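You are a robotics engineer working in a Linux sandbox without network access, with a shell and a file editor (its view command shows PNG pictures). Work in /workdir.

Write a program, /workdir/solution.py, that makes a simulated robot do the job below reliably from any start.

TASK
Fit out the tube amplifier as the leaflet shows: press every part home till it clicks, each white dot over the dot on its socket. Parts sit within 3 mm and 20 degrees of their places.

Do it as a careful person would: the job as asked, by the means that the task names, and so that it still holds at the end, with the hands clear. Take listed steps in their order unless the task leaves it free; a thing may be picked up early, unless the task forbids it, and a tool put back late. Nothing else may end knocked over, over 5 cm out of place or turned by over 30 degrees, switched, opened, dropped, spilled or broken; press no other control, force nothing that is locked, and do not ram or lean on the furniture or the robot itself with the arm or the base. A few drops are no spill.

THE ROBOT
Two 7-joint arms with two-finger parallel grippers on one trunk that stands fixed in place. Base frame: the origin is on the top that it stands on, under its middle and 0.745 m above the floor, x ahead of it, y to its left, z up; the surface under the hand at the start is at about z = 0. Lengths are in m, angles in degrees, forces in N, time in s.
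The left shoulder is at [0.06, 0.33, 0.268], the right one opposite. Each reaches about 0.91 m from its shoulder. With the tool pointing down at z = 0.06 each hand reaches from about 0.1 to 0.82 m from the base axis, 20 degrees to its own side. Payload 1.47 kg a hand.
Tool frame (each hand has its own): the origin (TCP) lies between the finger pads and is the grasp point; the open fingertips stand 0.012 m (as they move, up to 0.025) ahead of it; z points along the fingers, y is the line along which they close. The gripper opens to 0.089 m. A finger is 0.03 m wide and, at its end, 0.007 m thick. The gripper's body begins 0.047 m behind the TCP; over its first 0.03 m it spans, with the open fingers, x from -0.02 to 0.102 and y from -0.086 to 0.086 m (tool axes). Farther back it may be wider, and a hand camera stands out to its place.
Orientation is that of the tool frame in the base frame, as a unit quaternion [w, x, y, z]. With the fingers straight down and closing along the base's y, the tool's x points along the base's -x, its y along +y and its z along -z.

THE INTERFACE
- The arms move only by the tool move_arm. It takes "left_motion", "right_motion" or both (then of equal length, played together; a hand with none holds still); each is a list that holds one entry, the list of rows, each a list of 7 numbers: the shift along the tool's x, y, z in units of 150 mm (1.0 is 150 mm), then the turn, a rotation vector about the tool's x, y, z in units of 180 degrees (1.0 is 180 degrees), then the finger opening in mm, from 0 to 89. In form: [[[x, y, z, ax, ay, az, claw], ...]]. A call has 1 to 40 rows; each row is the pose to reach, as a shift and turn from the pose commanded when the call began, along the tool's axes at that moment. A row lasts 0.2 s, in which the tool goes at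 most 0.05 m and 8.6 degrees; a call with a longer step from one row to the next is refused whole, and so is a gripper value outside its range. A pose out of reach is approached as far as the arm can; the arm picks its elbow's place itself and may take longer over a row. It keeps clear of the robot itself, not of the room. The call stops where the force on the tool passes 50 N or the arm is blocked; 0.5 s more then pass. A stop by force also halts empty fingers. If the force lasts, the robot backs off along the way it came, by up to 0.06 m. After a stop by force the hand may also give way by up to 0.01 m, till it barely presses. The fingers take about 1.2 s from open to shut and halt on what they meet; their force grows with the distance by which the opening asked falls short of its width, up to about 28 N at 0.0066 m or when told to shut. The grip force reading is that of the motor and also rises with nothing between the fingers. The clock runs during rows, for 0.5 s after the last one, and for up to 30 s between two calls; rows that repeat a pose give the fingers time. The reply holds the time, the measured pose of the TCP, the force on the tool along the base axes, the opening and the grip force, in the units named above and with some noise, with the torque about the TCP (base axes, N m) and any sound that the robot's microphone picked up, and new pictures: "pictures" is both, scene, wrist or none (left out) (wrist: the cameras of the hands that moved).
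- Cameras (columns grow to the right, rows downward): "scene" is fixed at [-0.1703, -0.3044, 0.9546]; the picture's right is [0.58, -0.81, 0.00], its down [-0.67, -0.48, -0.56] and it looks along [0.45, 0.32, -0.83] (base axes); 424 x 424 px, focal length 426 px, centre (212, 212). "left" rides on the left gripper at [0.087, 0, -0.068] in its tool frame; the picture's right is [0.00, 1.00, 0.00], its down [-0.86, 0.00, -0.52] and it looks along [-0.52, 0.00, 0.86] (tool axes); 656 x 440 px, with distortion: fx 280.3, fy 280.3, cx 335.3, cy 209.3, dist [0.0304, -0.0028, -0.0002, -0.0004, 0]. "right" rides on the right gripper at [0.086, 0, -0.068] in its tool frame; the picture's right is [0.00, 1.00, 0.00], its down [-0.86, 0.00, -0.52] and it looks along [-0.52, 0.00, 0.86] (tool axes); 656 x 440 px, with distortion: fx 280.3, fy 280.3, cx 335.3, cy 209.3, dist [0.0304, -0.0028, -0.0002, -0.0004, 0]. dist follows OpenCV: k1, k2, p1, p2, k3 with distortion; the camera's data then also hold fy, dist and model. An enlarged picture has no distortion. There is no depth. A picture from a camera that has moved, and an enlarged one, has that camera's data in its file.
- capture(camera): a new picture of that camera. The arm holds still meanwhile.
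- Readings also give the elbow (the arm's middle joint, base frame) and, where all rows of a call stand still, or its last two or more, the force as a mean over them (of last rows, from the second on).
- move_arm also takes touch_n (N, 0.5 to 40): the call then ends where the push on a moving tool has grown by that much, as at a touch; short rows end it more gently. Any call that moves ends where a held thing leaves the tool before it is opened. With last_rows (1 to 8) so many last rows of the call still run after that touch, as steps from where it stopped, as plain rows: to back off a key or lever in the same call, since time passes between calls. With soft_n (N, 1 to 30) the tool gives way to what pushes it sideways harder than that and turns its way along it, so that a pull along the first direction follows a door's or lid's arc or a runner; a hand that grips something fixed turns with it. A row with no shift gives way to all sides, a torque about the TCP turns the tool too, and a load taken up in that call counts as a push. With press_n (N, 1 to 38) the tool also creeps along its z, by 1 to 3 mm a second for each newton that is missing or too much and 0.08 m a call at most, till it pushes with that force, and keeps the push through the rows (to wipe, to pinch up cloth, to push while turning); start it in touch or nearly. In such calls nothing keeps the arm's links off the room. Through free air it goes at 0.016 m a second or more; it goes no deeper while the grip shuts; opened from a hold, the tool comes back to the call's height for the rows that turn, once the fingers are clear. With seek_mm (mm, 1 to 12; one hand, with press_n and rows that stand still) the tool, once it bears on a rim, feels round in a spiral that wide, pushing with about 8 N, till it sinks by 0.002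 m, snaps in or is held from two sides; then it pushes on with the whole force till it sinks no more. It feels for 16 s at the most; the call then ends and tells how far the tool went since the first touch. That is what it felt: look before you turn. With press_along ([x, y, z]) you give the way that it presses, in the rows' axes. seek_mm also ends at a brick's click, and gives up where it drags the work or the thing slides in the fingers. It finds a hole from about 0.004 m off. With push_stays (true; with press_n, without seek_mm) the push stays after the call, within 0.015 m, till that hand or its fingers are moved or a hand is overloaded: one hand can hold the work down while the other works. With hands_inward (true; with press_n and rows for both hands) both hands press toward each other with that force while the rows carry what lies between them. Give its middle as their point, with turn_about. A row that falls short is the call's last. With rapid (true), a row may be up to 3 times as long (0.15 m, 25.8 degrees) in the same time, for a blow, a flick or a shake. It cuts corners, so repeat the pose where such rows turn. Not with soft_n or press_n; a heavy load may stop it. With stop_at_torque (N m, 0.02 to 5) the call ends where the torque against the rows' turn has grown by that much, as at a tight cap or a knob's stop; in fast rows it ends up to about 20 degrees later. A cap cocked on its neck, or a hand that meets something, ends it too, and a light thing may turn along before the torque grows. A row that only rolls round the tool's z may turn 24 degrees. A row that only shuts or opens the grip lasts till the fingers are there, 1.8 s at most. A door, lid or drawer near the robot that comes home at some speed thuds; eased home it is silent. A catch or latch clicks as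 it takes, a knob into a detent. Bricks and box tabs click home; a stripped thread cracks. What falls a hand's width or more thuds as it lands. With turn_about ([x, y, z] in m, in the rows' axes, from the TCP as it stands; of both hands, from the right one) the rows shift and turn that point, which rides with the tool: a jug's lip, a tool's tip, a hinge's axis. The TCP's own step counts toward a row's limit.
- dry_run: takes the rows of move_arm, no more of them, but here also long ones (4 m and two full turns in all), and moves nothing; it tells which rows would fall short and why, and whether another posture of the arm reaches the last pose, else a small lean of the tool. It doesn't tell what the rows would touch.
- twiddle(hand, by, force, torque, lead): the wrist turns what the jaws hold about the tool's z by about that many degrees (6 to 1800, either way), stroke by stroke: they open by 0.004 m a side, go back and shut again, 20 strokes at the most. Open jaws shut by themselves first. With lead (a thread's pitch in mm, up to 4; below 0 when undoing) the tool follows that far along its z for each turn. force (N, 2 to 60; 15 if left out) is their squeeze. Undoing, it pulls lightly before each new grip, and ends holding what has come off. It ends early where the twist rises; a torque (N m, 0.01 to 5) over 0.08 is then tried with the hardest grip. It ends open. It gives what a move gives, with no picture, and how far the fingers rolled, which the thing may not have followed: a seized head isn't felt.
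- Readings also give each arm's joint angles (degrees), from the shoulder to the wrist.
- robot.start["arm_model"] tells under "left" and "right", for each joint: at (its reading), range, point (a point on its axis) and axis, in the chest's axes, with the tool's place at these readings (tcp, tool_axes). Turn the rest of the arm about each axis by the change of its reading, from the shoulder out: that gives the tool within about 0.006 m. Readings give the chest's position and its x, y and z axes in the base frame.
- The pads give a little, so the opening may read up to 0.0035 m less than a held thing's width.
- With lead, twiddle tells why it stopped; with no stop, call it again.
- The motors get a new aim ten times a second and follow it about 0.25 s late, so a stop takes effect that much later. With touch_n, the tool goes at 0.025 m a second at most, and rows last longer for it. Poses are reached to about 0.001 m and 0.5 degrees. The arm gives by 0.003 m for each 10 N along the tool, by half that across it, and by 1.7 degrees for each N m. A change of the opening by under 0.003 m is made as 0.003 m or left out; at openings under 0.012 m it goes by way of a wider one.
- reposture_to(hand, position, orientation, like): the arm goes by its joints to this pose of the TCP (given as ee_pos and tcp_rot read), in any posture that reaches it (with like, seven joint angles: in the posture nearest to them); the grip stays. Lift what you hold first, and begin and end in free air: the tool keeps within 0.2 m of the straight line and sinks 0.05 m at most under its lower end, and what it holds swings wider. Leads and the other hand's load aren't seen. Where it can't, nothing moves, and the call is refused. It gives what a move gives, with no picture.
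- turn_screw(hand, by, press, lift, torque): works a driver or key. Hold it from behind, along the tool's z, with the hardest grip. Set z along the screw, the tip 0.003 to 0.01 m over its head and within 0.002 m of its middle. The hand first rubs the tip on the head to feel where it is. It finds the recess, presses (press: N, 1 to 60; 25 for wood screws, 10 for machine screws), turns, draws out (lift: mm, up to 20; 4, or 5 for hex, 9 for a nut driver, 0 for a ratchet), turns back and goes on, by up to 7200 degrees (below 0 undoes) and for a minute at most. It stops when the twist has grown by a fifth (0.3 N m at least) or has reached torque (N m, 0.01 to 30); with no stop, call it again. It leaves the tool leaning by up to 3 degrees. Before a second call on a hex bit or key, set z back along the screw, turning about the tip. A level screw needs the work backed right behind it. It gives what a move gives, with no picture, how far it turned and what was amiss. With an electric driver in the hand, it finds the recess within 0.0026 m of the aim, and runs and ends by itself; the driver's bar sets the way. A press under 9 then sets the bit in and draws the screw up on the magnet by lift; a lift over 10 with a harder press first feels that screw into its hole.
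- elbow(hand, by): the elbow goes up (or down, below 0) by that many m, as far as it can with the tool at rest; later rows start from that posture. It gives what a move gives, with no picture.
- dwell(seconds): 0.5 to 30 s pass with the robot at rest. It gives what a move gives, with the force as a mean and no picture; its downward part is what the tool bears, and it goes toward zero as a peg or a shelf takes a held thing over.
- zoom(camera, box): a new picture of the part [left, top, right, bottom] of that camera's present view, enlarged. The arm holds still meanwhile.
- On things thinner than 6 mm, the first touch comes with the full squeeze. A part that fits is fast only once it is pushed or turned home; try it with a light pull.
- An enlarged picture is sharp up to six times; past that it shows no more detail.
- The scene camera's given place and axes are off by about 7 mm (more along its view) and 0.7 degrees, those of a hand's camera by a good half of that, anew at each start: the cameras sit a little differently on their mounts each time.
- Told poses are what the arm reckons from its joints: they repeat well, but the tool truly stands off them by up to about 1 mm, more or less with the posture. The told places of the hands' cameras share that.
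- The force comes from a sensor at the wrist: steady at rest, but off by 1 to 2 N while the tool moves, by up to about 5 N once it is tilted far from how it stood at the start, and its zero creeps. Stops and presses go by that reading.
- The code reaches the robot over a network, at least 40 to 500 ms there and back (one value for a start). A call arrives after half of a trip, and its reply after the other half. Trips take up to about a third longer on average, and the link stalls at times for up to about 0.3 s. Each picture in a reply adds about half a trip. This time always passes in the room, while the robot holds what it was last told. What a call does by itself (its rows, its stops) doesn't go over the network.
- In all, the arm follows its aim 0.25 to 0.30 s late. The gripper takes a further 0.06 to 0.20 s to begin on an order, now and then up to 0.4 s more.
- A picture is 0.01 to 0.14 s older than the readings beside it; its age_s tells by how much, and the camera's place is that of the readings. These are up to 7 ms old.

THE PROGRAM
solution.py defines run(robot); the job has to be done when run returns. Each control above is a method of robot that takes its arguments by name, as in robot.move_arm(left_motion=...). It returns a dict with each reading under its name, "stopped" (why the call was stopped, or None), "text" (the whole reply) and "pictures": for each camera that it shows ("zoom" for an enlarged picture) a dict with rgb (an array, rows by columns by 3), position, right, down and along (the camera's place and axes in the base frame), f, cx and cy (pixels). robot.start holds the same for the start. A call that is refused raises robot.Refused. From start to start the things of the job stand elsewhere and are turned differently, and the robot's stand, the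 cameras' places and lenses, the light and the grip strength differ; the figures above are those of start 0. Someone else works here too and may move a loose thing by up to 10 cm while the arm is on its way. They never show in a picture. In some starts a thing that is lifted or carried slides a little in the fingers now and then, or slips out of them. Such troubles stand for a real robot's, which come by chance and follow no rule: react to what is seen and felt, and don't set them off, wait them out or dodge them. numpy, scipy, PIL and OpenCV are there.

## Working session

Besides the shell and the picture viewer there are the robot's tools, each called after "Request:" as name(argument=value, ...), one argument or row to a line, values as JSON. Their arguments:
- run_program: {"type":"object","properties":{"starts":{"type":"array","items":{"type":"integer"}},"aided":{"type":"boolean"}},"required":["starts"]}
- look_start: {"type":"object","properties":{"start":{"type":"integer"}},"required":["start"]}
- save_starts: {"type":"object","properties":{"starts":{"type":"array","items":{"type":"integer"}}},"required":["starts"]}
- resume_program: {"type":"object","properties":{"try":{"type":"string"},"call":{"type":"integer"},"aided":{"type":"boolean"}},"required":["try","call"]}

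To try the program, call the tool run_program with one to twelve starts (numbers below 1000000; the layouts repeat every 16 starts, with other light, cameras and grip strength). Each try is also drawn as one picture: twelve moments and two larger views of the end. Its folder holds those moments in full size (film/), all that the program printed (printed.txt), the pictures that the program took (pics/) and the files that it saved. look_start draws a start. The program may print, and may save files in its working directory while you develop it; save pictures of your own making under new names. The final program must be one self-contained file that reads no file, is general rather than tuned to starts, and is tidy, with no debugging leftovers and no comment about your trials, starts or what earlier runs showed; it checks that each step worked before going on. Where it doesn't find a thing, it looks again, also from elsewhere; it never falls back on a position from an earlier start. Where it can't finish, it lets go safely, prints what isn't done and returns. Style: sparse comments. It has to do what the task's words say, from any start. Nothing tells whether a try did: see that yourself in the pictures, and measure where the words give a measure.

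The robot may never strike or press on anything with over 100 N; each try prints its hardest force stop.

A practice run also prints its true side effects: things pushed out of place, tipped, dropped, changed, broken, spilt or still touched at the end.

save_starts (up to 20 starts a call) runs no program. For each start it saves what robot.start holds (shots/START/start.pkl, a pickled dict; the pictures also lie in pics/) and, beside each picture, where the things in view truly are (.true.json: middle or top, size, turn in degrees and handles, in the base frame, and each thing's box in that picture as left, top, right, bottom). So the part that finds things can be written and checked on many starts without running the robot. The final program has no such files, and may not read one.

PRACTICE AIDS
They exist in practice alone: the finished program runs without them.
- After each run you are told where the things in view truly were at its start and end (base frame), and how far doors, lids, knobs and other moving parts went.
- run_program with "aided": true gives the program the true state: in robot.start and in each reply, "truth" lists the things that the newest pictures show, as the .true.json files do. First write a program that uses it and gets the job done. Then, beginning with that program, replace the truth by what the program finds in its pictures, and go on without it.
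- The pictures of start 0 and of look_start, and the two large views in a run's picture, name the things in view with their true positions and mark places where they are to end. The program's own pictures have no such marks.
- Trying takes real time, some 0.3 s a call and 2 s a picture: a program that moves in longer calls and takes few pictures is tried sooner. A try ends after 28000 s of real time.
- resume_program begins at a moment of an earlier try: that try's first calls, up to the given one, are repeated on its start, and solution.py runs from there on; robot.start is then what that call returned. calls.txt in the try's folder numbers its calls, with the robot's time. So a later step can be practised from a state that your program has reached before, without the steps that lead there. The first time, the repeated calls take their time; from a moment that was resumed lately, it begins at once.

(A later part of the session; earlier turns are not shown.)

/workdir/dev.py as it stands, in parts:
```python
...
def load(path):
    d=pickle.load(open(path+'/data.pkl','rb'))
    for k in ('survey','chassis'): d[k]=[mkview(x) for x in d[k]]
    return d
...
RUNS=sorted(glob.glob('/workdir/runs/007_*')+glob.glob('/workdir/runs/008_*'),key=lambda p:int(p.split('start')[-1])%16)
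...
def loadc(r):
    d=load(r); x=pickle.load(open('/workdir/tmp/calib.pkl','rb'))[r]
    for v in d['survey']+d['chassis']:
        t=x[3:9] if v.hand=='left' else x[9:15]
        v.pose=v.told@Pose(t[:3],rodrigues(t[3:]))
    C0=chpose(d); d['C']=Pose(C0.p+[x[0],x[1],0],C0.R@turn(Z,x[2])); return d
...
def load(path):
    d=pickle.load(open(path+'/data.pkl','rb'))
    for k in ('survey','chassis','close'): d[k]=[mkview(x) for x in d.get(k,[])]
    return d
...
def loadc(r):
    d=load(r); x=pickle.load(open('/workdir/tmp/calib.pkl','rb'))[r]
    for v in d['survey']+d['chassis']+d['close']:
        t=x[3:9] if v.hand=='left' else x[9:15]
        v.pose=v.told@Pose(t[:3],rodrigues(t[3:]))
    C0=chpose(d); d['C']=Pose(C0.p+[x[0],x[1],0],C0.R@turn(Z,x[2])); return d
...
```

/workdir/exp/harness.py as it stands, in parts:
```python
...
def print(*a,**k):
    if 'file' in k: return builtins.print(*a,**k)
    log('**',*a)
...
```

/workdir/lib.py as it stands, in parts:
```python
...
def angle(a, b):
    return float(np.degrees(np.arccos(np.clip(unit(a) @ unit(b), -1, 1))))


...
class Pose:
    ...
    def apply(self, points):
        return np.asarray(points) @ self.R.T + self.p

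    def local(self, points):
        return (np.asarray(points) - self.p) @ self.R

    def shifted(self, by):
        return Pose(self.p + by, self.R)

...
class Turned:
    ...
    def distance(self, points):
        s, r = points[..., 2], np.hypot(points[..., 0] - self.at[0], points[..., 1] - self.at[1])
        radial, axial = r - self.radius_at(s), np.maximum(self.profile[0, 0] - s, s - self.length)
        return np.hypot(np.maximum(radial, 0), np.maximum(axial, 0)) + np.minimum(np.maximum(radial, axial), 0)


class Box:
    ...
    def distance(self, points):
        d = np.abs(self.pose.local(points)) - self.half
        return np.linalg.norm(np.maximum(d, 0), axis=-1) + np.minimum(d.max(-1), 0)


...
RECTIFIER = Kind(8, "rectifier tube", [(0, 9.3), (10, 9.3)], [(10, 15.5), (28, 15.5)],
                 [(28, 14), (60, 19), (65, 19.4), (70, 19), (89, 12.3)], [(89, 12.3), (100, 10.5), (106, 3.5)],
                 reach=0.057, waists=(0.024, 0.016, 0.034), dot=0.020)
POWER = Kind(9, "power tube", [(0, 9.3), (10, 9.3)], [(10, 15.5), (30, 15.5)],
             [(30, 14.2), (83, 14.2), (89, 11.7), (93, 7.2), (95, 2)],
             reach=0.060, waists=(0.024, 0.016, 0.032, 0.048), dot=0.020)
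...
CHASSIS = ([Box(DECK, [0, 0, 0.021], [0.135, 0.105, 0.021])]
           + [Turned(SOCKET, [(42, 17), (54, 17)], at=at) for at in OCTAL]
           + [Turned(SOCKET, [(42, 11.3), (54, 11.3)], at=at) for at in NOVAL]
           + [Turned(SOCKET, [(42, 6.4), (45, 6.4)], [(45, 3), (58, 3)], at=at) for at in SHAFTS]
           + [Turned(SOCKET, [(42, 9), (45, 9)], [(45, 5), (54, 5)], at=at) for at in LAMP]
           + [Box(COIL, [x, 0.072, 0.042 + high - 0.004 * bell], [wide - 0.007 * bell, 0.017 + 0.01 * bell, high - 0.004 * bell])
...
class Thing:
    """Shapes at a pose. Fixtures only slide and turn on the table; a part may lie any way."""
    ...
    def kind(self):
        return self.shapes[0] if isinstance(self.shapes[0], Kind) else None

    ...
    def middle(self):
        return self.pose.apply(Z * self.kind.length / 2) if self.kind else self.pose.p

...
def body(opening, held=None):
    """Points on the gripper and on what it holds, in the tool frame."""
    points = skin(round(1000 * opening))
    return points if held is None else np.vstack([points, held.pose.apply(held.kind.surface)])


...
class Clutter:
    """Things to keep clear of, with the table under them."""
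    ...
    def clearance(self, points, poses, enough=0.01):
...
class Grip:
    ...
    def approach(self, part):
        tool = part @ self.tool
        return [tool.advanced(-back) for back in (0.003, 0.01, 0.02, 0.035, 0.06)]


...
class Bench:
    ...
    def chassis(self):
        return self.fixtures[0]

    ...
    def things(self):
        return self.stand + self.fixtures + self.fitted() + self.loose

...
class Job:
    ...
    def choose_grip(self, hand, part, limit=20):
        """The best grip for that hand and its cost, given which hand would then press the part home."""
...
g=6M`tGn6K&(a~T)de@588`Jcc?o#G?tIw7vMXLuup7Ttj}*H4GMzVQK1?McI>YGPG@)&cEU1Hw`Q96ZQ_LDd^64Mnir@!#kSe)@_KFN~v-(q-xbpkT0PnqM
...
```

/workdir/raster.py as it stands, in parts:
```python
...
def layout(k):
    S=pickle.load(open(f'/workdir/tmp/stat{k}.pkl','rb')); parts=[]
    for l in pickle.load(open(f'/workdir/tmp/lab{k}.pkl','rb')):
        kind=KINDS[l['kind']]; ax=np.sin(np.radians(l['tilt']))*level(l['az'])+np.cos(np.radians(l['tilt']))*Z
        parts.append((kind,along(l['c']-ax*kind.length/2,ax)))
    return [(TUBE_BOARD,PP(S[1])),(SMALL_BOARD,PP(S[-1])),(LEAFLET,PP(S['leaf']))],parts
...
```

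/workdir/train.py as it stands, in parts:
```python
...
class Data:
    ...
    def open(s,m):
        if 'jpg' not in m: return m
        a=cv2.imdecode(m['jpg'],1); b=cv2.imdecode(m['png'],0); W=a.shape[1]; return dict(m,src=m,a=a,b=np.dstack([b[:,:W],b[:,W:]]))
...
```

```bash
cd /workdir; sed -n 1,300p src/g_job.py
```

```text
# ---------------------------------------------------------------- the job

class Job:
    def __init__(self, robot):
        self.robot = robot
        self.hands = [Hand(robot, name) for name in ("left", "right")]
        self.bench = Bench(self.hands)
        self.random = np.random.default_rng(0)
        self.misses, self.snags, self.sweeps = [], 0, 0
        self.stale, self.wary = True, False

    def other(self, hand):
        return self.hands[hand.side > 0]

    def obstacles(self, hand, without=None):
        other = self.other(hand)
        carried = [Thing(other.held.shapes, other.tool @ other.held.pose)] if other.held else []
        return [t for t in self.bench.things() if t is not without] + [gripper_at(other.tool, other.width)] + carried

    # ---- getting about

    def travel(self, hand, goal, opening=None):
        """Up, across and down to the goal, by the lowest way that is clear."""
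        chain, clutter = hand.chain, Clutter(self.obstacles(hand))
        points, final = body(max(hand.width, opening or 0), hand.held), chain.solve(goal)
        hand.balked.append(goal)
        detours = None, (0.32, 0, 0.5), (0.42, 0, 0.5), (0.3, 0.4, 1), (0.3, 0.4, 0)
        for detour, height in itertools.product(detours, (0.18, 0.23, 0.29)):
            up, over = (pose.shifted(Z * max(0, height - pose.apply(points)[:, 2].min())) for pose in (hand.aim, goal))
            postures = [chain.follow(q, [pose]) for q, pose in ((hand.q, up), (final, over))]
            if chain.strain(postures[1]) == np.inf or postures[0] is None:
                continue
            stops = [over]
            if detour:
                x, homeward, share = detour
                halfway = postures[0] + share * (postures[1] - postures[0])
                y = (1 - homeward) * (up.p + over.p)[1] / 2 + homeward * hand.base[1]
                stops.insert(0, Pose(np.array([x, y, max(up.p[2], over.p[2])]), chain.forward(halfway)[0].R))
                postures.insert(1, chain.converge(halfway, stops[0]))
                if chain.strain(postures[1]) == np.inf:
                    continue
            way = [chain.forward(q)[0] for a, b in zip(postures, postures[1:]) for q in np.linspace(a, b, 20)]
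            room = clutter.clearance(points, [up, over], 0.03)
            if (clutter.clearance(points, way, 0.03) < room - 0.3 * abs(room) - 0.001
                    or clutter.clearance(body(opening or hand.width, hand.held), between(over, goal, 0.015)) < 0):
                continue
            if up.gap(hand.aim)[0] > 0.003:
                hand.go(up)
            if all(hand.swing_to(stop, posture) for stop, posture in zip(stops, postures[1:])):
                if opening not in (None, hand.asked):
                    hand.jaws(opening)
                if over.gap(goal)[0] > 0:
                    hand.go(goal)
                hand.balked.pop()
                return
        raise Setback(f"the {hand.name} hand has no clear way to its goal")

    def park(self, hand, work=None):
        """Put the hand aside. Its shoulder bulges to one side, which is turned away from work close to it."""
        way, out = 40, 0.37
        if work is not None and np.linalg.norm((work - hand.base)[:2]) < 0.24:
            toward = heading(work - hand.base) * hand.side
            way, out = min(toward + 38, 40) if toward > -50 else toward + 182, 0.43
        spot = hand.base + out * level(way * hand.side) + Z * 0.34
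        if np.linalg.norm(hand.tool.p - spot) > 0.02:
            if np.linalg.norm((self.other(hand).tool.p - hand.base)[:2]) < 0.26 and hand.tool.p[2] > 0.3:
                self.park(self.other(hand))
            yaws = way * hand.side + np.arange(-135, 136, 45)
            self.travel(hand, min((Pose(spot, pointing_down(yaw)) for yaw in yaws), key=hand.effort))

    def back_off(self):
        for hand in self.hands:
            if hand.tool.p[2] < 0.17:
                hand.feel(hand.aim.advanced(-0.03), 15, 0.005)

    # ---- looking

    def sweep(self):
        """Pictures of the whole table, from other places each time."""
        views, height = [], (0.35, 0.31, 0.39)[self.sweeps % 3]
        scatter = 0.035 if self.sweeps else 0.0
        self.sweeps += 1
        for hand in sorted(self.hands, key=lambda hand: hand.tool.p[1] * hand.side):
            self.park(self.other(hand))
            for x, y, side in ((0.30, 0.64, 60), (0.50, 0.58, 20), (0.50, 0.36, 0), (0.44, 0.14, 0), (0.36, -0.04, -45),
                               (0.25, 0.0, -90), (0.25, 0.18, -80), (0.28, 0.38, -30), (0.22, 0.54, 60)):
                eye = np.array([x, y * hand.side, height]) + self.random.uniform(-scatter, scatter, 3) * [1, 1, 0]
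                with contextlib.suppress(Setback):
                    self.travel(hand, hand.camera_at(eye, eye - Z, side * hand.side), None if hand.held else OPEN)
                    views.append(hand.capture())
        return views

    def survey(self):
        """Find everything on the table, and true up the cameras on it. Looks a second time if a part is missing."""
        bench, views = self.bench, []
        for _ in range(2):
            views += self.sweep()
            bench.fixtures = find_fixtures(views)
            self.true_up(bench.fixtures, views, (16, 10, 6, 4))
            bench.loose = bench.parts_in(views)
            self.true_up(bench.fixtures + bench.loose, views, (5, 3, 3))
            for part in bench.loose:
                bench.rest(part)
            present = [part.kind for part in bench.loose + [hand.held for hand in self.hands if hand.held]]
            wanted = [seat.kind for seat in bench.seats if not seat.filled]
            if all(present.count(kind) >= wanted.count(kind) for kind in KINDS):
                break
        self.stale, self.wary = False, False

    def true_up(self, things, views, reaches):
        trims = fit(things, views, reaches, slack=(0.006, 0.012))
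        for hand in self.hands:
            hand.trim = hand.trim @ trims.get(hand.name, Pose())

    def look(self, hand, part, bearing=None):
        """A picture of the part from the handiest side that is free; given a bearing, from well aside of that."""
        clutter, target, options = Clutter(self.obstacles(hand, part)), part.middle, []
        for way, side, aside in itertools.product(range(0, 360, 30), (0, 45, -45, 90, -90), (0.09, 0.14)):
            eye = target * [1, 1, 0] + aside * level(way) + Z * max(0.255, target[2] + 0.21)
            cost = abs(side) / 150 + abs(abs(part.pose.axis @ level(way)) - 0.7) / 2 + 10 * (aside - 0.09)
            apart = 100 if bearing is None else abs(wrap(way - bearing))
            if apart > 50:
                options.append((cost + abs(apart - 100) / 40, (way, eye, hand.camera_at(eye, target, way + side))))

        def surcharge(option):
            _, eye, pose = option
            sights = np.linspace([target, *part.ends], eye, 30)[2:15]
            hidden = np.mean(clutter.distances(sights.reshape(-1, 3), 0.005).reshape(-1, 3).min(0) < 0.002)
            cost = 2 * hidden + tightness(clutter.clearance(body(OPEN), [pose], 0.04) - 0.015, 0.025)
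            return cost + hand.effort(pose, pose.shifted(Z * 0.04)) if cost < np.inf else cost

        choice = cheapest(options, surcharge)[1]
        if not choice:
            raise Setback(f"the {hand.name} hand cannot look at the {part.kind.name}")
        self.travel(hand, choice[2], OPEN)
        return hand.capture(), choice[0]

    def recheck(self, fixtures, views):
        """Follow small shifts of the fixtures. A big one calls for a survey, unless there has just been one."""
        for thing in fixtures:
            seen = replace(thing)
            fit([seen], views, (9, 5, 3, 3))
            if seen.support > 0.5:
                thing.pose = seen.pose
            elif seen.support < 0.35 and seen.seen > 150 and self.wary:
                raise Moved("the chassis or a board is not where it was")

    # ---- taking up and laying down

    def seat_stretch(self, hand, seat):
        return hand.stretch(self.bench.home(seat).apply(Z * seat.kind.reach))

    def serving(self, hand, kind):
        return min([self.seat_stretch(hand, seat) for seat in self.bench.vacant(kind)], default=0)

    def choose_grip(self, hand, part, limit=20):
        """The best grip for that hand and its cost, given which hand would then press the part home."""
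        serving = {CROWN: self.serving(hand, part.kind), WAIST: self.serving(self.other(hand), part.kind)}
        serving[SHIFT], efforts = min(serving.values()), {}

        def reach(grip):
            tool = part.pose @ grip.tool
            key = tuple(np.round(np.r_[tool.p / 0.02, 7 * tool.R.ravel()]))
            if key not in efforts:
                efforts[key] = hand.effort(tool.advanced(-0.06), tool, tool.shifted(Z * 0.2))
            return efforts[key] + serving[grip.use] + 3 * tool.kinship([miss for _, miss in self.misses], 0.008, 12)

        return best_grip(part, [thing for thing in self.bench.things() if thing is not part], reach, limit)

    def fetch(self, kind):
        """Take up the handiest loose part of that kind, with the hand that suits both the part and its seat."""
        bench, best, choice, self.snags = self.bench, 25, None, 0
        pairs = [(hand, part) for hand in self.hands for part in bench.loose if part.kind is kind]
        for hand, part in sorted(pairs, key=lambda pair: pair[0].stretch(pair[1].middle)):
            cost = sum((1 + (who is hand) / 2) * (np.linalg.norm(tool.p - part.middle) < 0.07) for who, tool in self.misses)
            cost -= 3 * (bench.chassis.distance(part.middle - Z * 0.03) < 0 and part.middle[2] > 0.045)
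            cost += self.choose_grip(hand, part, best - cost)[0]
            if cost < best:
                best, choice = cost, (hand, part)
        if not choice:
            raise Moved(f"no loose {kind.name} is in sight")
        hand, part = choice
        self.misses.append((hand, Pose(part.middle)))
        self.park(self.other(hand), part.middle)
        first, bearing = self.look(hand, part)
        views = [first, self.look(hand, part, bearing)[0]]
        self.recheck(bench.fixtures[:3], views)
        bench.update(views, part.middle)
        there = [p for p in bench.loose if p.kind is kind and np.linalg.norm(p.middle - part.middle) < 0.04]
        if not there:
            raise Setback(f"the {kind.name} is not where it was")
        self.take(hand, min(there, key=lambda p: np.linalg.norm(p.middle - part.middle)), views)
        self.misses = [miss for miss in self.misses if np.linalg.norm(miss[1].p - part.middle) > 0.07]

    def take(self, hand, part, views):
        grip = self.choose_grip(hand, part)[1]
        if not grip:
            raise Setback(f"there is no room to grip the {part.kind.name}")
        self.misses.append((hand, part.pose @ grip.tool))
        self.travel(hand, (part.pose @ grip.tool).advanced(-0.055), grip.opening)
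        last, seen = hand.capture(), replace(part)
        fit([seen], [last], (8, 4))
        if seen.support < 0.5 or np.linalg.norm(last.project(seen.middle) - last.project(part.middle)) > 7:
            raise Setback(f"the {part.kind.name} has moved")
        seen = replace(part)
        fit([seen], views + [last], (4, 3))
        part.pose = seen.pose if grip.use != CROWN and part.kind.waists else part.pose.shifted(seen.middle - part.middle)
        self.bench.rest(part)
        goal = part.pose @ grip.tool
        if not hand.feel(goal.advanced(-0.008), 5, 0.005) and hand.feel(goal, 4):
            hand.move(hand.aim.advanced(-0.001))
        if hand.tool.gap(goal)[0] > 0.0045:
            raise Setback(f"the fingers met something beside the {part.kind.name}")
        self.shut(hand, grip, part)
        self.bench.loose.remove(part)
        hand.feel(hand.aim.shifted(Z * 0.022), 15, 0.005)

    def shut(self, hand, grip, part):
        """Shut the fingers on a part; they centre it between them."""
        hand.jaws(0)
        if abs(hand.width + 0.0005 - grip.width) > 0.0045:
            hand.jaws(grip.opening)
            raise Setback(f"the fingers did not close on the {part.kind.name} as they should")
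        held = hand.tool.inverse() @ part.pose
        if abs(held.axis[1]) < 0.5:
            held = Pose(held.p * [1, 0, 1], rodrigues(swing(held.axis, held.axis * [1, 0, 1])) @ held.R)
        hand.held, hand.grip = replace(part, pose=held), replace(grip, width=hand.width)
        hand.sure, self.wary = not part.kind.waists, True

    def set_down(self, hand):
        """Put what the hand holds on a free spot: level if it is long, else as upright as the fingers allow."""
        held, points, floor = hand.held, body(hand.width, hand.held), self.bench.floors()
        wanted = 90 if held.kind.waists and angle(held.pose.axis, -Z) > 40 else 0
        lean = min((turn(Y, a) for a in range(-40, 41)),
                   key=lambda R: abs(angle(DOWN @ R @ held.pose.axis, Z) - wanted) + 0.1 * angle(R[2], Z))
        square = np.array(list(itertools.product(np.linspace(-1, 1, 9), np.linspace(-1, 1, 7), [0])))
        self.park(self.other(hand))
        clutter, options = Clutter(self.obstacles(hand)), []
        ahead = {taker: self.serving(self.other(taker) if wanted else taker, held.kind) for taker in self.hands}
        spots = [np.array([x, y, 0]) for x in np.arange(0.2, 0.54, 0.02) for y in np.arange(-0.56, 0.62, 0.02)]
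        spots = [(np.linalg.norm(spot - hand.aim.p) + 2 * abs(spot[0] - 0.33)
                  + min(ahead[taker] + 12 * max(0, abs(np.linalg.norm(spot - taker.base) - 0.38) - 0.13) for taker in ahead),
                  spot) for spot in spots if floor(spot[None]) is not None]
        for yaw, margin in itertools.product(range(0, 360, 30), (0.02, 0.006)):
            R = pointing_down(yaw) @ lean
            offset = np.r_[(R @ held.middle)[:2], (points @ R[2]).min()]
            half = [held.kind.length / 2 if wanted else held.kind.radius + margin, held.kind.radius + margin, 0]
            patch = (square * half) @ turn(Z, heading(R @ held.pose.axis)).T
            cost = hand.aim.gap(Pose(hand.aim.p, R))[1] / 600 + 0.012 / margin
            options += [(cost + more, (spot, R, offset, patch)) for more, spot in spots]

        def goal_for(spot, R, offset, patch):
            height = floor(spot + patch)
            return None if height is None else Pose(spot + Z * height - offset, R)

        def surcharge(option):
            goal = goal_for(*option)
            if not goal or clutter.clearance(body(hand.width + 0.016), [goal.shifted(Z * 0.008)]) < 0.005:
                return np.inf
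            return hand.effort(goal, goal.shifted(Z * 0.2))

        choice = cheapest(options, surcharge)[1]
        if not choice:
            raise Setback(f"there is no free spot for the {held.kind.name}")
        goal = goal_for(*choice)
        self.travel(hand, goal.shifted(Z * 0.025))
        if not hand.feel(goal.shifted(Z * 0.008), 4, 0.005):
            hand.feel(goal.shifted(-Z * 0.003), 2.5, 0.0015)
        self.bench.loose.append(Thing(held.shapes, hand.tool @ held.pose))
        hand.let_go(0.016, Z * 0.05)

    # ---- between the hands

    def meeting_places(self, hand):
        """Part poses in the air, top toward the other hand and +x toward this one, with their costs."""
        for x, y, turned, tilt in itertools.product((0.32, 0.38), (0.06, 0.0), (0, 20, -20), (45, 35, 55)):
            toward = level(90 * hand.side + turned)
            cos, sin = level(tilt)[:2]
            yield (abs(turned) / 80 + abs(tilt - 45) / 50 + 2 * (x - 0.32) + 2 * (0.06 - y),
                   Pose(np.array([x, y * hand.side, 0.235]), frame(cos * Z - sin * toward, toward)))

    def pass_over(self, giver):
        """The other hand takes the part: by the crown if it is held by the waist, else by the waist."""
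        taker, held, options = self.other(giver), giver.held, []
        giving, clutter = held.pose.inverse(), Clutter(self.bench.things())
        use, lower = (CROWN, giver) if giver.grip.use == WAIST else (WAIST, taker)
        for cost, grip in grips_beside(held.kind, use, giving, giver.width):
            if use == CROWN and held.keyed:
                cost += min(5, self.best_seat(taker, replace(held, pose=grip.tool.inverse()), grip.width)[0])
            bearing = heading(-(giving if use == CROWN else grip.tool).axis)
            options += [(cost + more, (grip, place, place.rolled(-bearing))) for more, place in self.meeting_places(lower)]

        def surcharge(option):
            grip, _, pose = option
            poses = pose @ giving, (pose @ grip.tool).advanced(-0.07), pose @ grip.tool
            return (tightness(clutter.clearance(body(0.05), poses, 0.03) - 0.015, 0.015)
                    + giver.effort(poses[0]) + taker.effort(*poses[1:]))
```

```bash
cd /workdir; sed -n 301,530p src/g_job.py; cat exp/harness.py exp/x.py
```

```text
        choice = cheapest(options, surcharge)[1]
        if not choice:
            return self.set_down(giver)
        grip, place, pose = choice
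        goal = pose @ grip.tool
        self.park(taker)
        self.travel(giver, pose @ giving)
        self.travel(taker, goal.advanced(-0.07), grip.opening)
        self.confirm(giver, [hand.capture().within(giver.tool) for hand in self.hands])
        try:
            if not taker.move(goal.advanced(-0.04)) or taker.feel(goal, 6, 0.005):
                raise Setback(f"the {taker.name} hand touched the {held.kind.name} too soon")
            self.shut(taker, grip, replace(held, pose=pose))
        except Setback:
            taker.move(goal.advanced(-0.07))
            raise
        giver.let_go(0.02, 0.07 * (place.R[:, 0] if use == CROWN else place.axis))
        if use == CROWN:
            self.inspect(taker, place)

    def confirm(self, hand, views):
        """Check that a part still sits in the fingers as it was taken."""
        seen = refind(hand.held, views)
        settle(seen, views)
        if seen.support > 0.5 and np.linalg.norm(seen.ends - hand.held.ends, axis=1).max() > 0.005:
            hand.held = seen
            raise Setback(f"the {seen.kind.name} sits askew in the fingers")

    def inspect(self, hand, place=None):
        """Roll the part before the other camera, to learn just how it sits in the fingers and where its dot is."""
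        viewer, held = self.other(hand), hand.held
        watching = Pose(np.array([0.085, 0, 0.022]), frame(-X, -Z))
        if place is None:
            plain = Pose(Z * (held.kind.reach + 0.02), DOWN)
            options = [(cost, (place, place.rolled(roll) @ plain))
                       for cost, place in self.meeting_places(viewer) for roll in range(0, 360, 90)]
            choice = cheapest(options, lambda option: hand.effort(option[1]) + viewer.effort(option[0] @ watching))[1]
            if not choice:
                raise Setback(f"the {held.kind.name} cannot be shown to the other hand")
            place = choice[0]
            self.park(viewer)
            self.travel(hand, choice[1])
        self.travel(viewer, place @ watching, OPEN)
        wrist, views = np.degrees(hand.q[6]), []
        rolls = np.linspace(-145, 145, 6) if held.kind.dot else np.clip(wrist, -70, 70) + np.array([-80, 0, 80])
        for roll in rolls[::1 if wrist < 0 else -1] + self.random.uniform(-15, 15):
            hand.roll_to(roll)
            views.append(viewer.capture().within(hand.tool))
        self.measure(hand, views)

    def measure(self, hand, views):
        held = refind(hand.held, views)
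        if held.support < 0.5:
            raise Setback(f"the {held.kind.name} does not show clearly in the fingers")
        hand.held = held
        if held.kind.dot:
            bearing, clarity = find_dot(held, views)
            if clarity < 15:
                raise Setback(f"the dot of the {held.kind.name} does not show")
            held.pose, held.keyed = held.pose.rolled(bearing), True
        hand.sure = True

    # ---- pressing home

    def best_seat(self, hand, held, width):
        """The cost, seat and turn at which the hand can best press home a part that it holds like that."""
        bench, clutter = self.bench, Clutter(self.bench.things())
        if angle(held.pose.axis, -Z) > 12:
            return np.inf, None

        def surcharge(option):
            goal = bench.home(option[0]).rolled(option[1]) @ held.pose.inverse()
            way = [goal.shifted(Z * up) for up in (0.001, 0.012, 0.026, 0.044, 0.07)]
            cost = tightness(clutter.clearance(body(width + 0.008), way), 0.006)
            return cost + hand.effort(goal, way[-1], goal.shifted(-Z * 0.015)) if cost < np.inf else cost

        yaws = {yaw: abs(yaw) / 8 for yaw in (0, 4, -4, 8, -8)} if held.kind.dot else dict.fromkeys(range(0, 360, 10), 0)
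        seats = {seat: seat.tries + 2 - self.seat_stretch(self.other(hand), seat) / 4 for seat in bench.vacant(held.kind)
                 if all(part.distance(bench.home(seat).apply(Z * 0.02)) > held.kind.radius for part in bench.loose)}
        return cheapest([(seats[seat] + yaws[yaw], (seat, yaw)) for seat in seats for yaw in yaws], surcharge)

    def press_home(self, hand):
        kind, bench = hand.held.kind, self.bench
        choice = self.best_seat(hand, hand.held, hand.width)[1]
        if not choice:
            return self.pass_over(hand) if kind.waists and self.serving(hand, kind) < 6 else self.set_down(hand)
        seat, yaw = choice
        seat.tries += 1
        from_home = Pose().rolled(yaw) @ hand.held.pose.inverse()
        self.park(self.other(hand), bench.home(seat).p)
        self.travel(hand, (bench.home(seat) @ from_home).shifted(Z * (kind.hover - kind.home)))
        self.recheck([bench.chassis], [hand.capture()])
        goal, grip, hand.sure = bench.home(seat) @ from_home, hand.grip, False
        clicks = hand.clicks
        self.push(hand, seat, goal)
        goal = hand.tool
        clicked = hand.clicks > clicks and (goal @ hand.held.pose).p[2] < kind.home + 0.005
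        if not clicked and not self.caught(hand):
            raise Setback(f"the {kind.name} is not in its socket")
        hand.let_go(0.008, Z * (kind.length - kind.reach + 0.025))
        if not clicked or hand.clicks <= clicks:
            clicked = self.thumb(hand, seat, clicks) or seat.tries < 4 and self.holds(hand, seat, grip, goal)
        seat.filled, seat.clicked = True, clicked

    @staticmethod
    def push(hand, seat, goal):
        """Feel about for the mouth of the socket, and press the part in as hard as the grip allows."""
        kind, clicks = seat.kind, hand.clicks
        lattice = [kind.play * 3 ** 0.5 * (i * level(0) + j * level(60)) for i in range(-3, 4) for j in range(-3, 4)]
        offsets = sorted((goal.R @ way * [1, 1, 0] for way in lattice if np.linalg.norm(way) < 0.003), key=np.linalg.norm)
        clear, deep = goal.shifted(Z * (kind.rim - kind.home + 0.003)), (kind.home + kind.rim) / 2
        if hand.feel(clear, 5, 0.004):
            hand.move(hand.aim.shifted(Z * 0.006))
            raise Setback(f"the {kind.name} meets something over its socket")
        for offset in offsets + offsets[:1]:
            hand.move(clear.shifted(offset))
            entered, touched = False, 0.0
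            for push in hand.bear(goal.shifted(offset - Z * 0.004)):
                foot = kind.home + (hand.tool.p - goal.p)[2]
                touched = touched or foot * (push > 2.5)
                entered |= hand.clicks > clicks or foot < max(deep, touched - 0.0015 * (1 + (kind.probe < 5)))
                if push > (34 if entered else kind.probe + seat.tries - 1) or (hand.clicks > clicks and push > 3):
                    break
            if entered:
                return hand.ease()
            deep = max(deep, foot - 0.0035)
            clear = clear.shifted(Z * max(0, hand.tool.p[2] + 0.002 - clear.p[2]))
            hand.move(clear.shifted(offset))
        raise Setback(f"the {kind.name} does not go into its socket")

    @staticmethod
    def caught(hand):
        """Whether the socket holds the part from both sides."""
        here = hand.aim
        for way in (1, -1):
            met = hand.feel(here.shifted(way * 0.006 * here.R[:, 1]), 3, 0.001)
            hand.move(here)
            if not met:
                return False
        return True

    def thumb(self, hand, seat, clicks):
        """Press on the top of a part that stands in its socket, with the shut fingertips; tells whether it clicked."""
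        top = Pose(self.bench.home(seat).apply(Z * (seat.kind.length + fingertip(0))), frame(-Z, hand.aim.R[:, 0]))
        hand.go(top.shifted(Z * 0.025))
        hand.jaws(0)
        hand.feel(top.shifted(Z * 0.008), 4, 0.004)
        for push in hand.bear(top.shifted(-Z * 0.005)):
            if push > 42 or (hand.clicks > clicks and push > 3):
                break
        over = hand.tool.p[2] - top.p[2]
        hand.ease()
        hand.move(top.shifted(Z * 0.025), stride=0.015)
        if over < -0.005 and hand.clicks <= clicks:
            raise Moved(f"the {seat.kind.name} no longer stands in its socket")
        return hand.clicks > clicks and over < 0.004

    def holds(self, hand, seat, grip, goal):
        """Take hold again of a part that gave no click. If a light pull does not lift it, it is home after all."""
        hand.jaws(grip.width + 0.008)
        hand.feel(goal, 5, 0.004)
        self.shut(hand, grip, Thing([seat.kind], self.bench.home(seat)))
        if not hand.feel(hand.aim.shifted(Z * 0.008), 4, 0.001):
            raise Setback(f"the {seat.kind.name} did not click")
        hand.let_go(0.008, Z * (seat.kind.length - seat.kind.reach + 0.025))
        return True

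    # ---- the whole

    def step(self, kind):
        hand = next((hand for hand in self.hands if hand.held), None)
        if self.stale:
            self.survey()
        elif not hand:
            self.fetch(kind)
        elif hand.grip.use == SHIFT or hand.held.kind is not kind or self.snags > 5:
            self.set_down(hand)
        elif hand.grip.use == WAIST:
            self.pass_over(hand)
        elif hand.sure:
            self.press_home(hand)
        elif kind.waists:
            self.inspect(hand)
        else:
            self.set_down(hand)

    def persist(self, step, finished):
        """Repeat a step till the work is finished, backing off after each setback; tells whether it was."""
        patience, troubled = 45, False
        while not finished() and patience > 0:
            patience -= 6 if self.stale else 1
            try:
                if troubled:
                    self.back_off()
                troubled = False
                step()
            except (Setback, self.robot.Refused) as setback:
                print(f"Setback: {setback}")
                self.snags += 1
                self.stale |= isinstance(setback, Moved)
                troubled = True
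        return finished()

    def fit_all(self, kind):
        while vacant := len(self.bench.vacant(kind)):
            for hand in self.hands:
                hand.balked.clear()
            if not self.persist(lambda: self.step(kind), lambda: len(self.bench.vacant(kind)) < vacant):
                return

    def clear_hands(self):
        self.stale = False
        for hand in self.hands:
            self.persist(lambda: self.set_down(hand), lambda: not hand.held)
        for hand in sorted(self.hands, key=lambda hand: hand.tool.p[2]):
            with contextlib.suppress(Setback):
                self.park(hand)


def run(robot):
    job = Job(robot)
    for kind in KINDS:
        job.fit_all(kind)
    job.clear_hands()
    undone = [seat.kind.name for seat in job.bench.seats if not seat.clicked]
    print("Not pressed home: " + ", ".join(undone) if undone else "Every part is pressed home.")
import pickle, time, os, traceback
np.set_printoptions(precision=1,suppress=True,linewidth=170)
START=int(os.getcwd().split('start')[-1].split('_')[0]) if 'start' in os.getcwd() else 0
NAMES=['rectifier','power','capacitor','radio','shield','knob','jewel']
def labels(k):
    out=[]
    for l in pickle.load(open(f'/workdir/tmp/lab{k}.pkl','rb')):
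        kind=KINDS[l['kind']]; ax=np.sin(np.radians(l['tilt']))*level(l['az'])+np.cos(np.radians(l['tilt']))*Z
        out.append(Thing([kind],along(np.array(l['c'])-ax*kind.length/2,ax)))
    return out
class Spy:
    def __init__(s,robot): s.r=robot; s.start=robot.start; s.Refused=robot.Refused; s.n=0; s.truth=robot.start.get('truth',[]); s.t=0; s.job=None
    def __getattr__(s,name):
        def call(**k):
            try: r=getattr(s.r,name)(**k)
            except s.Refused as e: log('   REFUSED',name,str(e)[:200],k.get('position'),np.round(k.get('like',0)),[np.degrees(h.q).round() for h in s.job.hands]); raise
            if name=='reposture_to':
                q=np.array(r[k['hand']+'_joint angles']); h=s.job.hands[k['hand']=='right']
                print(s.n,k['hand'],'dq',np.abs(q-np.degrees(h.q)).max().round(),'t',round(r['time_s']-s.t,1),'dev',np.abs(q-k['like']).max().round(),'q',q.round(),'elbow z',r[k['hand']+'_elbow'][2],'err',(np.array(r[k['hand']+'_ee_pos'])-k['position'])*1000,file=MOVES,flush=True)
            if s.t>CAP: raise TimeUp()
            s.n+=1; s.last=r['text']; s.t=r.get('time_s',s.t); s.truth=r.get('truth',s.truth)
            h=re.search('heard:.*',r['text'])
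            if h: log('   ',h.group(0))
            if r.get('stopped') and 'as much as was asked' not in r['stopped']: log('   STOPPED',r['stopped'][:200])
            return r
        return call
class TimeUp(Exception): pass
EXTRA=dict; CAP=2600; ONLY=None; SPY=None; MOVES=open('moves.txt','w'); LOG=open('log.txt','w'); PICS=open('views.pkl','wb')
def log(*a): print(f'[{SPY.n} {SPY.t:.0f}s]',*a,file=LOG,flush=True)
def true_of(kind,point):
    c=[t for t in SPY.truth if NAMES[kind.label-8] in t['name']]
    return min(c,key=lambda t:np.linalg.norm(point-t['centre'])) if c else None
def versus(tag,kind,pose):
    m=pose.apply(Z*kind.length/2); t=true_of(kind,m)
    if t: log('   ',tag,'true-est',(t['centre']-m)*1000,'tilt',t['tilt'],round(angle(pose.axis,Z)),'yaw',t['yaw'],round(wrap(heading(pose.R[:,0])+90)))
    return t
def tup(P): return (P.p.copy(),P.R.copy())
_view=Hand.capture
def view(self):
    v=_view(self); J=SPY.job; import inspect as I
    stack=[f.function for f in I.stack(0)]
    v.rec=dict(jpg=cv2.imencode('.jpg',v.rgb,[1,96,cv2.IMWRITE_JPEG_SAMPLING_FACTOR,cv2.IMWRITE_JPEG_SAMPLING_FACTOR_444])[1],hand=v.hand,f=v.f,centre=v.centre,size=v.size,opening=self.width,
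        told=tup(v.told),tool=tup(v.tool),pose=tup(v.pose),stack=stack,n=SPY.n,truth=SPY.truth,hands=[(tup(h.tool),h.width,h.held and (h.held.kind.label,tup(h.held.pose))) for h in J.hands],
        fixtures=[([CHASSIS,TUBE_BOARD,SMALL_BOARD,LEAFLET].index(t.shapes),tup(t.pose)) for t in J.bench.fixtures],loose=[(t.kind.label,tup(t.pose)) for t in J.bench.loose],done=[s.filled for s in J.bench.seats],**EXTRA())
    pickle.dump(v.rec,PICS); PICS.flush(); return v
Hand.capture=view
def show(x): return x.name if isinstance(x,(Hand,Kind)) else (x.kind.name,x.at) if isinstance(x,Seat) else (x.middle*1000).round() if isinstance(x,Thing) and x.kind else ''
def around(name,before=None,after=None,cls=Job):
    f=getattr(cls,name)
    def g(self,*a,**k):
        if before: before(self,*a)
        try: r=f(self,*a,**k)
        except Setback:
            if after: after(self,'FAIL',*a)
            raise
        if after: after(self,r,*a)
        return r
    setattr(cls,name,g)
for n in ('survey','fetch','take','set_down','pass_over','press_home','thumb','holds'): around(n,lambda J,*a,n=n:log(n,*map(show,a)))
def _surveyed(J,r):
    B=J.bench; log('    found',[sum(p.kind is k for p in B.loose) for k in KINDS],'fix',[([CHASSIS,TUBE_BOARD,SMALL_BOARD,LEAFLET].index(t.shapes),round(t.support,2)) for t in B.fixtures],'trim',[(h.trim.p*1000).round(1).tolist() for h in J.hands])
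around('survey',None,_surveyed)
def _shut0(J,hand,grip,part): log('    grip',hand.name,grip.use,f'cost {grip.cost:.1f} lean {angle(hand.tool.axis,-Z):.0f} w {grip.width*1000:.1f} open {grip.opening*1000:.0f} F',hand.force); versus('before',part.kind,part.pose)
around('shut',_shut0,lambda J,r,hand,*a:log(f'    width {hand.width*1000:.1f} force',hand.force))
_refind=refind
def refind(held,views):
    r=_refind(held,views); log('    refind',(r.ends-held.ends).ravel()*1000,round(r.support,2),r.matched); return r
_dot=find_dot
def find_dot(part,views):
    r=_dot(part,views); log('    dot',round(r[0]),round(r[1])); return r
def _measured(J,r,hand,views):
    if hand.held: log('    held foot',hand.held.pose.p*1000,'tilt',np.degrees(hand.held.pose.axis[:2]),round(hand.held.support,2)); versus('held',hand.held.kind,hand.tool@hand.held.pose)
around('measure',None,_measured)
def _re0(J,fx,views):
    out=[]
    for t in fx: s=replace(t); fit([s],views,(9,5,3,3)); out.append((round(s.support,2),int(s.seen),round(1000*s.pose.gap(t.pose)[0],1)))
    if any(a<.6 and b>50 or c>1.5 for a,b,c in out): log('    recheck',out)
around('recheck',_re0)
def _push0(hand,seat,goal):
    J=SPY.job; J._goal=goal
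    log('    seat',hand.name,seat.at,'try',seat.tries,'tool x',round(heading(goal.R[:,0])),'chassis',round(heading(J.bench.chassis.pose.R[:,0])),'lean',round(angle(goal.axis,-Z),1)); versus('hover',seat.kind,hand.tool@hand.held.pose); J._home=seat.kind.home; J._c=hand.clicks
def _push1(hand,r,seat,goal):
    d=(hand.tool.p-goal.p)*1000; log('    pushed',seat.kind.name,r,'clicks',hand.clicks-SPY.job._c,'F',hand.force,'off base',d[:2],'tool',(goal.R.T@d)[:2],'z %.1f'%d[2]); versus('home',seat.kind,SPY.job.bench.home(seat))
around('push',_push0,_push1); Job.push=staticmethod(Job.push)
_caught=Job.caught
def caught(hand): r=_caught(hand); log('    caught',r); return r
Job.caught=staticmethod(caught)
def _go(h,r,goal,*a):
    if r=='FAIL': log('    short',h.name,(h.tool.p*1000).round(),'goal',(goal.p*1000).round(),'turn',round(h.tool.gap(goal)[1]),'q',[np.degrees(k.q).round() for k in SPY.job.hands],'F',h.force)
around('go',None,_go,Hand)
def _tr(J,r,h,goal,*a):
    if r=='FAIL': log('    travel',h.name,(h.tool.p*1000).round(),'goal',(goal.p*1000).round(),goal.axis,'q',np.degrees(h.q).round())
around('travel',None,_tr)
around('thumb',None,lambda J,r,hand,seat,c:(log('    thumbed',r,hand.clicks-c),versus('home',seat.kind,J.bench.home(seat))))
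_bear=Hand.bear
def bear(self,goal):
    out=[]; F0=self.force; low=.004 if self.held else .005
    try:
        for p in _bear(self,goal):
            e=(self.tool.p-goal.p)*1000; f=self.force-F0
            out.append(f'{e[2]+1000*(SPY.job._home-low):.1f}:{p:.0f}'+(f'/{np.hypot(*f[:2]):.0f}' if np.hypot(*f[:2])>2 else '')+(f'~{np.hypot(*e[:2]):.1f}' if np.hypot(*e[:2])>1 else '')); yield p
    finally: log('    bear',' '.join(out))
Hand.bear=bear
import builtins
def print(*a,**k):
    if 'file' in k: return builtins.print(*a,**k)
    log('**',*a)
_run=run
def run(robot):
    global SPY
    SPY=Spy(robot); J=SPY.job=Job(SPY)
    try:
        for kind in (ONLY or KINDS): J.fit_all(kind)
        J.clear_hands()
    except Exception: log(traceback.format_exc()[-1500:])
    import resource
    builtins.print('cpu',round(time.process_time()),'t',round(SPY.t),'MB',resource.getrusage(0).ru_maxrss//1000,'clicked',''.join('x' if s.clicked else 'o' if s.filled else '.' for s in J.bench.seats))
RECS=open('moves.pkl','wb'); _arrive=Hand.arrive
def arrive(self,reply,goal):
    pickle.dump(dict(n=SPY.n,t=SPY.t,hand=self.name,goal=tup(goal),p=reply[self.name+'_ee_pos'],rot=reply[self.name+'_tcp_rot'],q=reply[self.name+'_joint angles'],F=reply[self.name+'_contact_force'],M=reply[self.name+'_moment'],w=reply[self.name+'_grip_width'],stopped=reply['stopped'],
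        held=self.held and (self.held.kind.label,tup(self.held.pose)),heard=re.findall('heard:.*',reply['text']),tag=getattr(SPY,'tag',None) if 'tag' in SPY.__dict__ else None),RECS); RECS.flush()
    return _arrive(self,reply,goal)
Hand.arrive=arrive
CAP=2300
```

```bash
cd /workdir; cat fake.py; for d in runs/033_start*; do n=$(grep -c 'pop' $d/log.txt); echo -n "$d:$n "; done; echo; grep -h -B2 -A4 'pop' runs/033_start{98,101,109,111}/log.txt | cut -c1-230 | head -90
```

```text
"""kinematic stand-in: python3 fake.py layouts..."""
import sys, time, traceback; sys.path.insert(0,'/workdir')
from raster import layout, loadc, RUNS
from lib import *; import lib, pickle
np.set_printoptions(precision=2,suppress=True,linewidth=170)
class R: Refused=KeyboardInterrupt
def play(k,verbose):
    rb=R(); rb.start=pickle.load(open(f'/workdir/shots/{k}/start.pkl','rb')); J=Job(rb); fx,parts=layout(k); out=[]
    def survey(): J.sweep(); J.stale=False; out.append('SURVEY')
    import signal; signal.signal(signal.SIGALRM,lambda *a:1/0); signal.alarm(150)
    J.bench.fixtures=[Thing(CHASSIS,loadc(RUNS[k])['C'])]+[Thing(s,P) for s,P in fx]; J.bench.loose=[Thing([kd],P) for kd,P in parts]
    J.survey=survey; J.recheck=J.confirm=lambda *a:0; J.bench.update=lambda *a:0
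    def measure(h,v): h.sure=True; h.held.keyed=True; h.held.pose=h.held.pose if not h.held.kind.dot or getattr(h.held,'r',0) else h.held.pose.rolled(0); h.held.r=1
    J.measure=measure
    def push(h,seat,goal):
        h.move(goal); h.clicks+=1; out.append(f'>{h.name[0]}{J.best_seat(h,h.held,h.width)[0]:.1f}')
    J.push=push
    for n in ('pass_over','set_down'):
        def g(*a,f=getattr(J,n),n=n): out.append(n[:3]); return f(*a)
        setattr(J,n,g)
    tv=J.travel
    def travel(h,goal,*a):
        try: tv(h,goal,*a)
        except Setback: out.append(f'[{sys._getframe(1).f_code.co_name} {h.aim.p} q{np.degrees(h.q).round()} -> {goal.p} {np.degrees(h.chain.solve(goal)).round()}]'); raise
    J.travel=travel; sh=J.shut
    def shut(h,grip,part):
        h.fake=grip.width-.0005
        if part in J.bench.loose: out.append(f'| {part.kind.name[:3]} {h.name[0]}{grip.use[0].upper()}{J.choose_grip(h,part)[0]:.1f}'+(f'@{angle(h.tool.axis,-Z):.0f}' if angle(h.tool.axis,-Z)>20 else ''))
        sh(h,grip,part)
    J.shut=shut
    sd=J.set_down
    def set_down(h):
        n=len(J.bench.loose); sd(h); p=J.bench.loose[-1]; out.append(f't{p.tilt:.0f}')
        up=not p.kind.waists and p.tilt<45 or p.tilt<10; low=.01 if J.bench.floors()(p.middle[None]+.05*X)!=0 else 0
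        a=Z if up else unit(p.pose.axis*[1,1,0]); m=p.middle*[1,1,0]+Z*(.01+(p.kind.length/2 if up else p.kind.radius)); p.pose=along(m-a*p.kind.length/2,a)
    J.set_down=set_down
    def hm(h,goal,opening=None,stride=.03,**o):
        q=h.chain.follow(h.q,between(h.aim,goal))
        if q is None or h.chain.strain(q)==np.inf: out.append('!short'); return False
        h.q=q; h.aim=h.tool=goal
        if opening is not None: h.asked=opening; h.width=opening or getattr(h,'fake',0)
        return True
    def sw(h,goal,posture): h.q=posture; h.aim=h.tool=goal; return True
    Hand.move=hm; Hand.swing_to=sw; Hand.capture=lambda h:V(); lib.print=lambda s:out.append('**'+s[9:])
    def fit(things,*a,**k):
        for t in things: t.matched=t.seen=100
    lib.fit=fit; t=time.process_time()
    try:
        for kind in KINDS: J.fit_all(kind)
        J.clear_hands()
    except Exception: out.append(traceback.format_exc()[-600:])
    print(k,sum(s.filled for s in J.bench.seats),f'cpu {time.process_time()-t:.0f}',' '.join(out)[:1300] if verbose else ' '.join(o for o in (' '.join(out)).split('|') if '*' in o or '!' in o or 'set' in o or re.search(r'[a-zA-Z][4-9]\.|[a-zA-Z]1\d\.',o))[:900],flush=True)
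class V:
    def within(s,p): return s
    def project(s,p): return np.zeros(2)
for k in map(int,sys.argv[1:]): play(k,0)
runs/033_start101:0 runs/033_start102:0 runs/033_start105:0 runs/033_start107:0 runs/033_start109:1 runs/033_start110:0 runs/033_start111:0 runs/033_start116:0 runs/033_start120:0 runs/033_start97:0 runs/033_start98:4 runs/033_start99:0 
[247 373s]     bear 57.0:0 54.9:0 54.2:2 54.2:5
[252 378s]     bear 57.8:2 55.7:2 54.7:6/3
[253 378s]     heard: pop
[257 382s]     bear 56.3:0 54.8:1 54.7:5
[276 399s]     bear 56.2:-0 54.7:-0 54.5:4 53.7:4 50.3:1/3 46.5:-0 45.0:2 45.0:5 44.9:7 44.9:10 44.9:13 44.8:17 44.8:20 44.8:22 44.7:26 44.6:28 35.0:14/7~2.7
[277 400s]     pushed shield None clicks -1 F [ 0.3 -1.2  0.7] off base [-1.1 -0.2] tool [ 1.  -0.2] z -10.3
[277 400s]     home true-est [ 0.5 -0.3  1.5] tilt 1 0 yaw -15.0 -90
--
[308 436s]     before true-est [ 1.5 -1.3 -0.5] tilt 0 0 yaw -16.0 -90
[309 437s]     width 27.6 force [-0.2 -2.3  0.5]
[310 438s]     heard: pop
[312 441s] fetch shield
[320 457s]     recheck [(np.float64(0.95), 581, np.float64(1.7)), (np.float64(0.98), 305, np.float64(0.3)), (np.float64(0.87), 37, np.float64(2.9))]
[320 457s] take right [ 288. -230.   25.] 
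[326 469s]     grip right waist cost 0.6 lean 15 w 28.0 open 44 F [ 0.4  0.6 -0.4]
--
[351 510s]     hover true-est [0.2 0.2 0.7] tilt 1 0 yaw 57.0 180
[357 519s]     bear 56.8:1 54.8:0 53.8:2~1.1 53.7:5/3
[358 520s]     heard: pop
[359 521s]     heard: snap
[376 537s]     bear 57.1:0 54.7:-0 54.0:3 51.0:-0/2~1.7 49.4:-0 48.1:1/3 46.6:0/3 45.0:3 45.0:5~1.0 44.9:8 44.9:12 44.8:15~1.0 44.8:18~1.2 44.8:21~1.2 44.7:25~1.1 44.6:28~1.2 35.4:14/4~2.9
[377 539s]     pushed shield None clicks 0 F [-0.5 -1.9  1. ] off base [-1.  1.] tool [1.3 0.8] z -9.6
[377 539s]     home true-est [ 0.8 -0.   1.5] tilt 2 0 yaw 60.0 -90
--
[441 634s]     seat left (0.055, -0.04) try 1 tool x 155 chassis -90 lean 0.6
[441 634s]     hover true-est [0.4 0.1 2.1] tilt 0 0 yaw 20.0 170
[448 644s]     heard: pop
[449 645s]     heard: snap
[459 654s]     heard: snap
[459 654s]     bear 57.2:-0~1.0 55.3:-0~1.0 53.9:1 53.8:3 50.5:1/3 47.1:0 45.3:0 45.2:3 45.2:6 45.1:7 45.1:11 44.9:14 44.8:17 44.7:20 44.6:23 43.2:22/5~2.0
[460 655s]     pushed shield None clicks 1 F [-0.1 -1.8  0.5] off base [ 1.4 -1.4] tool [-1.9 -0.6] z -2.3
--
[260 416s]     seat left (-0.055, -0.04) try 1 tool x -45 chassis 175 lean 0.5
[260 416s]     hover true-est [ 0.5 -0.   2.7] tilt 1 0 yaw -144.0 -45
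[268 428s]     heard: pop
[269 430s]     heard: snap
[280 441s]     bear 56.9:0 54.6:0 53.1:0 52.6:2 52.2:4 47.2:0~1.5 45.4:-0 43.4:1/2 43.4:3 43.2:6 43.2:10 43.1:13 43.1:15 43.0:18 43.0:21 42.9:25 42.9:27 33.3:15~2.5
[281 442s]     pushed shield None clicks 0 F [-0.2  0.1  0.5] off base [-1.5  1.1] tool [-1.8  0.3] z -11.6
[281 442s]     home true-est [ 0.7 -1.3  1.5] tilt 2 0 yaw -150.0 175
```

```bash
cd /workdir; export OMP_NUM_THREADS=1; cp -r src tmp/src_ctx11; cat ed.py; cat > tmp/l8.py <<'E'
import sys; sys.path.insert(0,'/workdir')
from raster import layout, loadc, RUNS
from lib import *; import pickle
np.set_printoptions(precision=1,suppress=True,linewidth=170)
class R: Refused=KeyboardInterrupt
k=8
rb=R(); rb.start=pickle.load(open(f'/workdir/shots/{k}/start.pkl','rb')); J=Job(rb); fx,parts=layout(k)
J.bench.fixtures=[Thing(CHASSIS,loadc(RUNS[k])['C'])]+[Thing(s,P) for s,P in fx]; J.bench.loose=[Thing([kd],P) for kd,P in parts]
p=min(J.bench.loose,key=lambda p:np.linalg.norm(p.middle[:2]-[.224,.09]))
J.bench.loose=[q for q in J.bench.loose if q is p or q.kind not in (RECTIFIER,POWER)]
pts=p.pose.apply(p.kind.surface)
print(p.ends*1000,[round(1000*f.distance(pts).min(),1) for f in J.bench.fixtures], J.bench.chassis.pose.local(p.ends)*1000)
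P=p.pose; n=J.bench.chassis.pose.R[:,1]
for d in (-3,-2,-1,0,1,2,3):
    out=[]
    for h in J.hands:
        p.pose=P.shifted(n*d/1000); c,g=J.choose_grip(h,p,40)
        out.append((round(c,1),g and (g.use,(g.tool.p*1000).round(),round(g.width*1000),round(g.opening*1000),round(angle((p.pose@g.tool).axis,-Z)),round(1000*Clutter([t for t in J.bench.things() if t is not p]).clearance(body(g.opening),g.approach(p.pose)),1))))
    print(d,out)
E
python3 tmp/l8.py
```

```text
F={k[0].upper():f'/workdir/src/{k}.py' for k in('a_base','b_arm','c_shapes','d_sight','e_grips','f_bench','g_job')}
def sub(f,a,b):
    f=F.get(f,f); s=open(f).read(); assert s.count(a)==1,(f,a,s.count(a)); open(f,'w').write(s.replace(a,b))
def cut(f,a,b,new):
    f=F.get(f,f); s=open(f).read(); i=s.index(a); j=s.index(b,i); open(f,'w').write(s[:i]+new+s[j:])
[[176.7  91.2  16.8]
 [271.6  88.8  15.2]] [np.float64(3.5), np.float64(22.3), np.float64(294.2), np.float64(161.5)] [[  29.8 -124.5   16.8]
 [ -65.2 -122.5   15.2]]
-3 [(np.float64(9.0), ('shift', array([19., -3., -6.]), 19, 25, 10, np.float64(2.6))), (np.float64(7.0), ('waist', array([23., -3.,  5.]), 19, 25, 25, np.float64(2.8)))]
-2 [(np.float64(10.1), ('shift', array([21., -4., -6.]), 19, 25, 10, np.float64(2.0))), (np.float64(8.0), ('waist', array([23., -3.,  5.]), 19, 25, 25, np.float64(1.8)))]
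-1 [(np.float64(11.3), ('shift', array([21., -4., -6.]), 19, 25, 10, np.float64(1.0))), (np.float64(9.2), ('waist', array([23., -3.,  5.]), 19, 25, 25, np.float64(0.8)))]
0 [(40, None), (np.float64(14.0), ('shift', array([21., -8., -6.]), 19, 25, 22, np.float64(1.4)))]
1 [(40, None), (40, None)]
2 [(40, None), (40, None)]
3 [(40, None), (40, None)]
```

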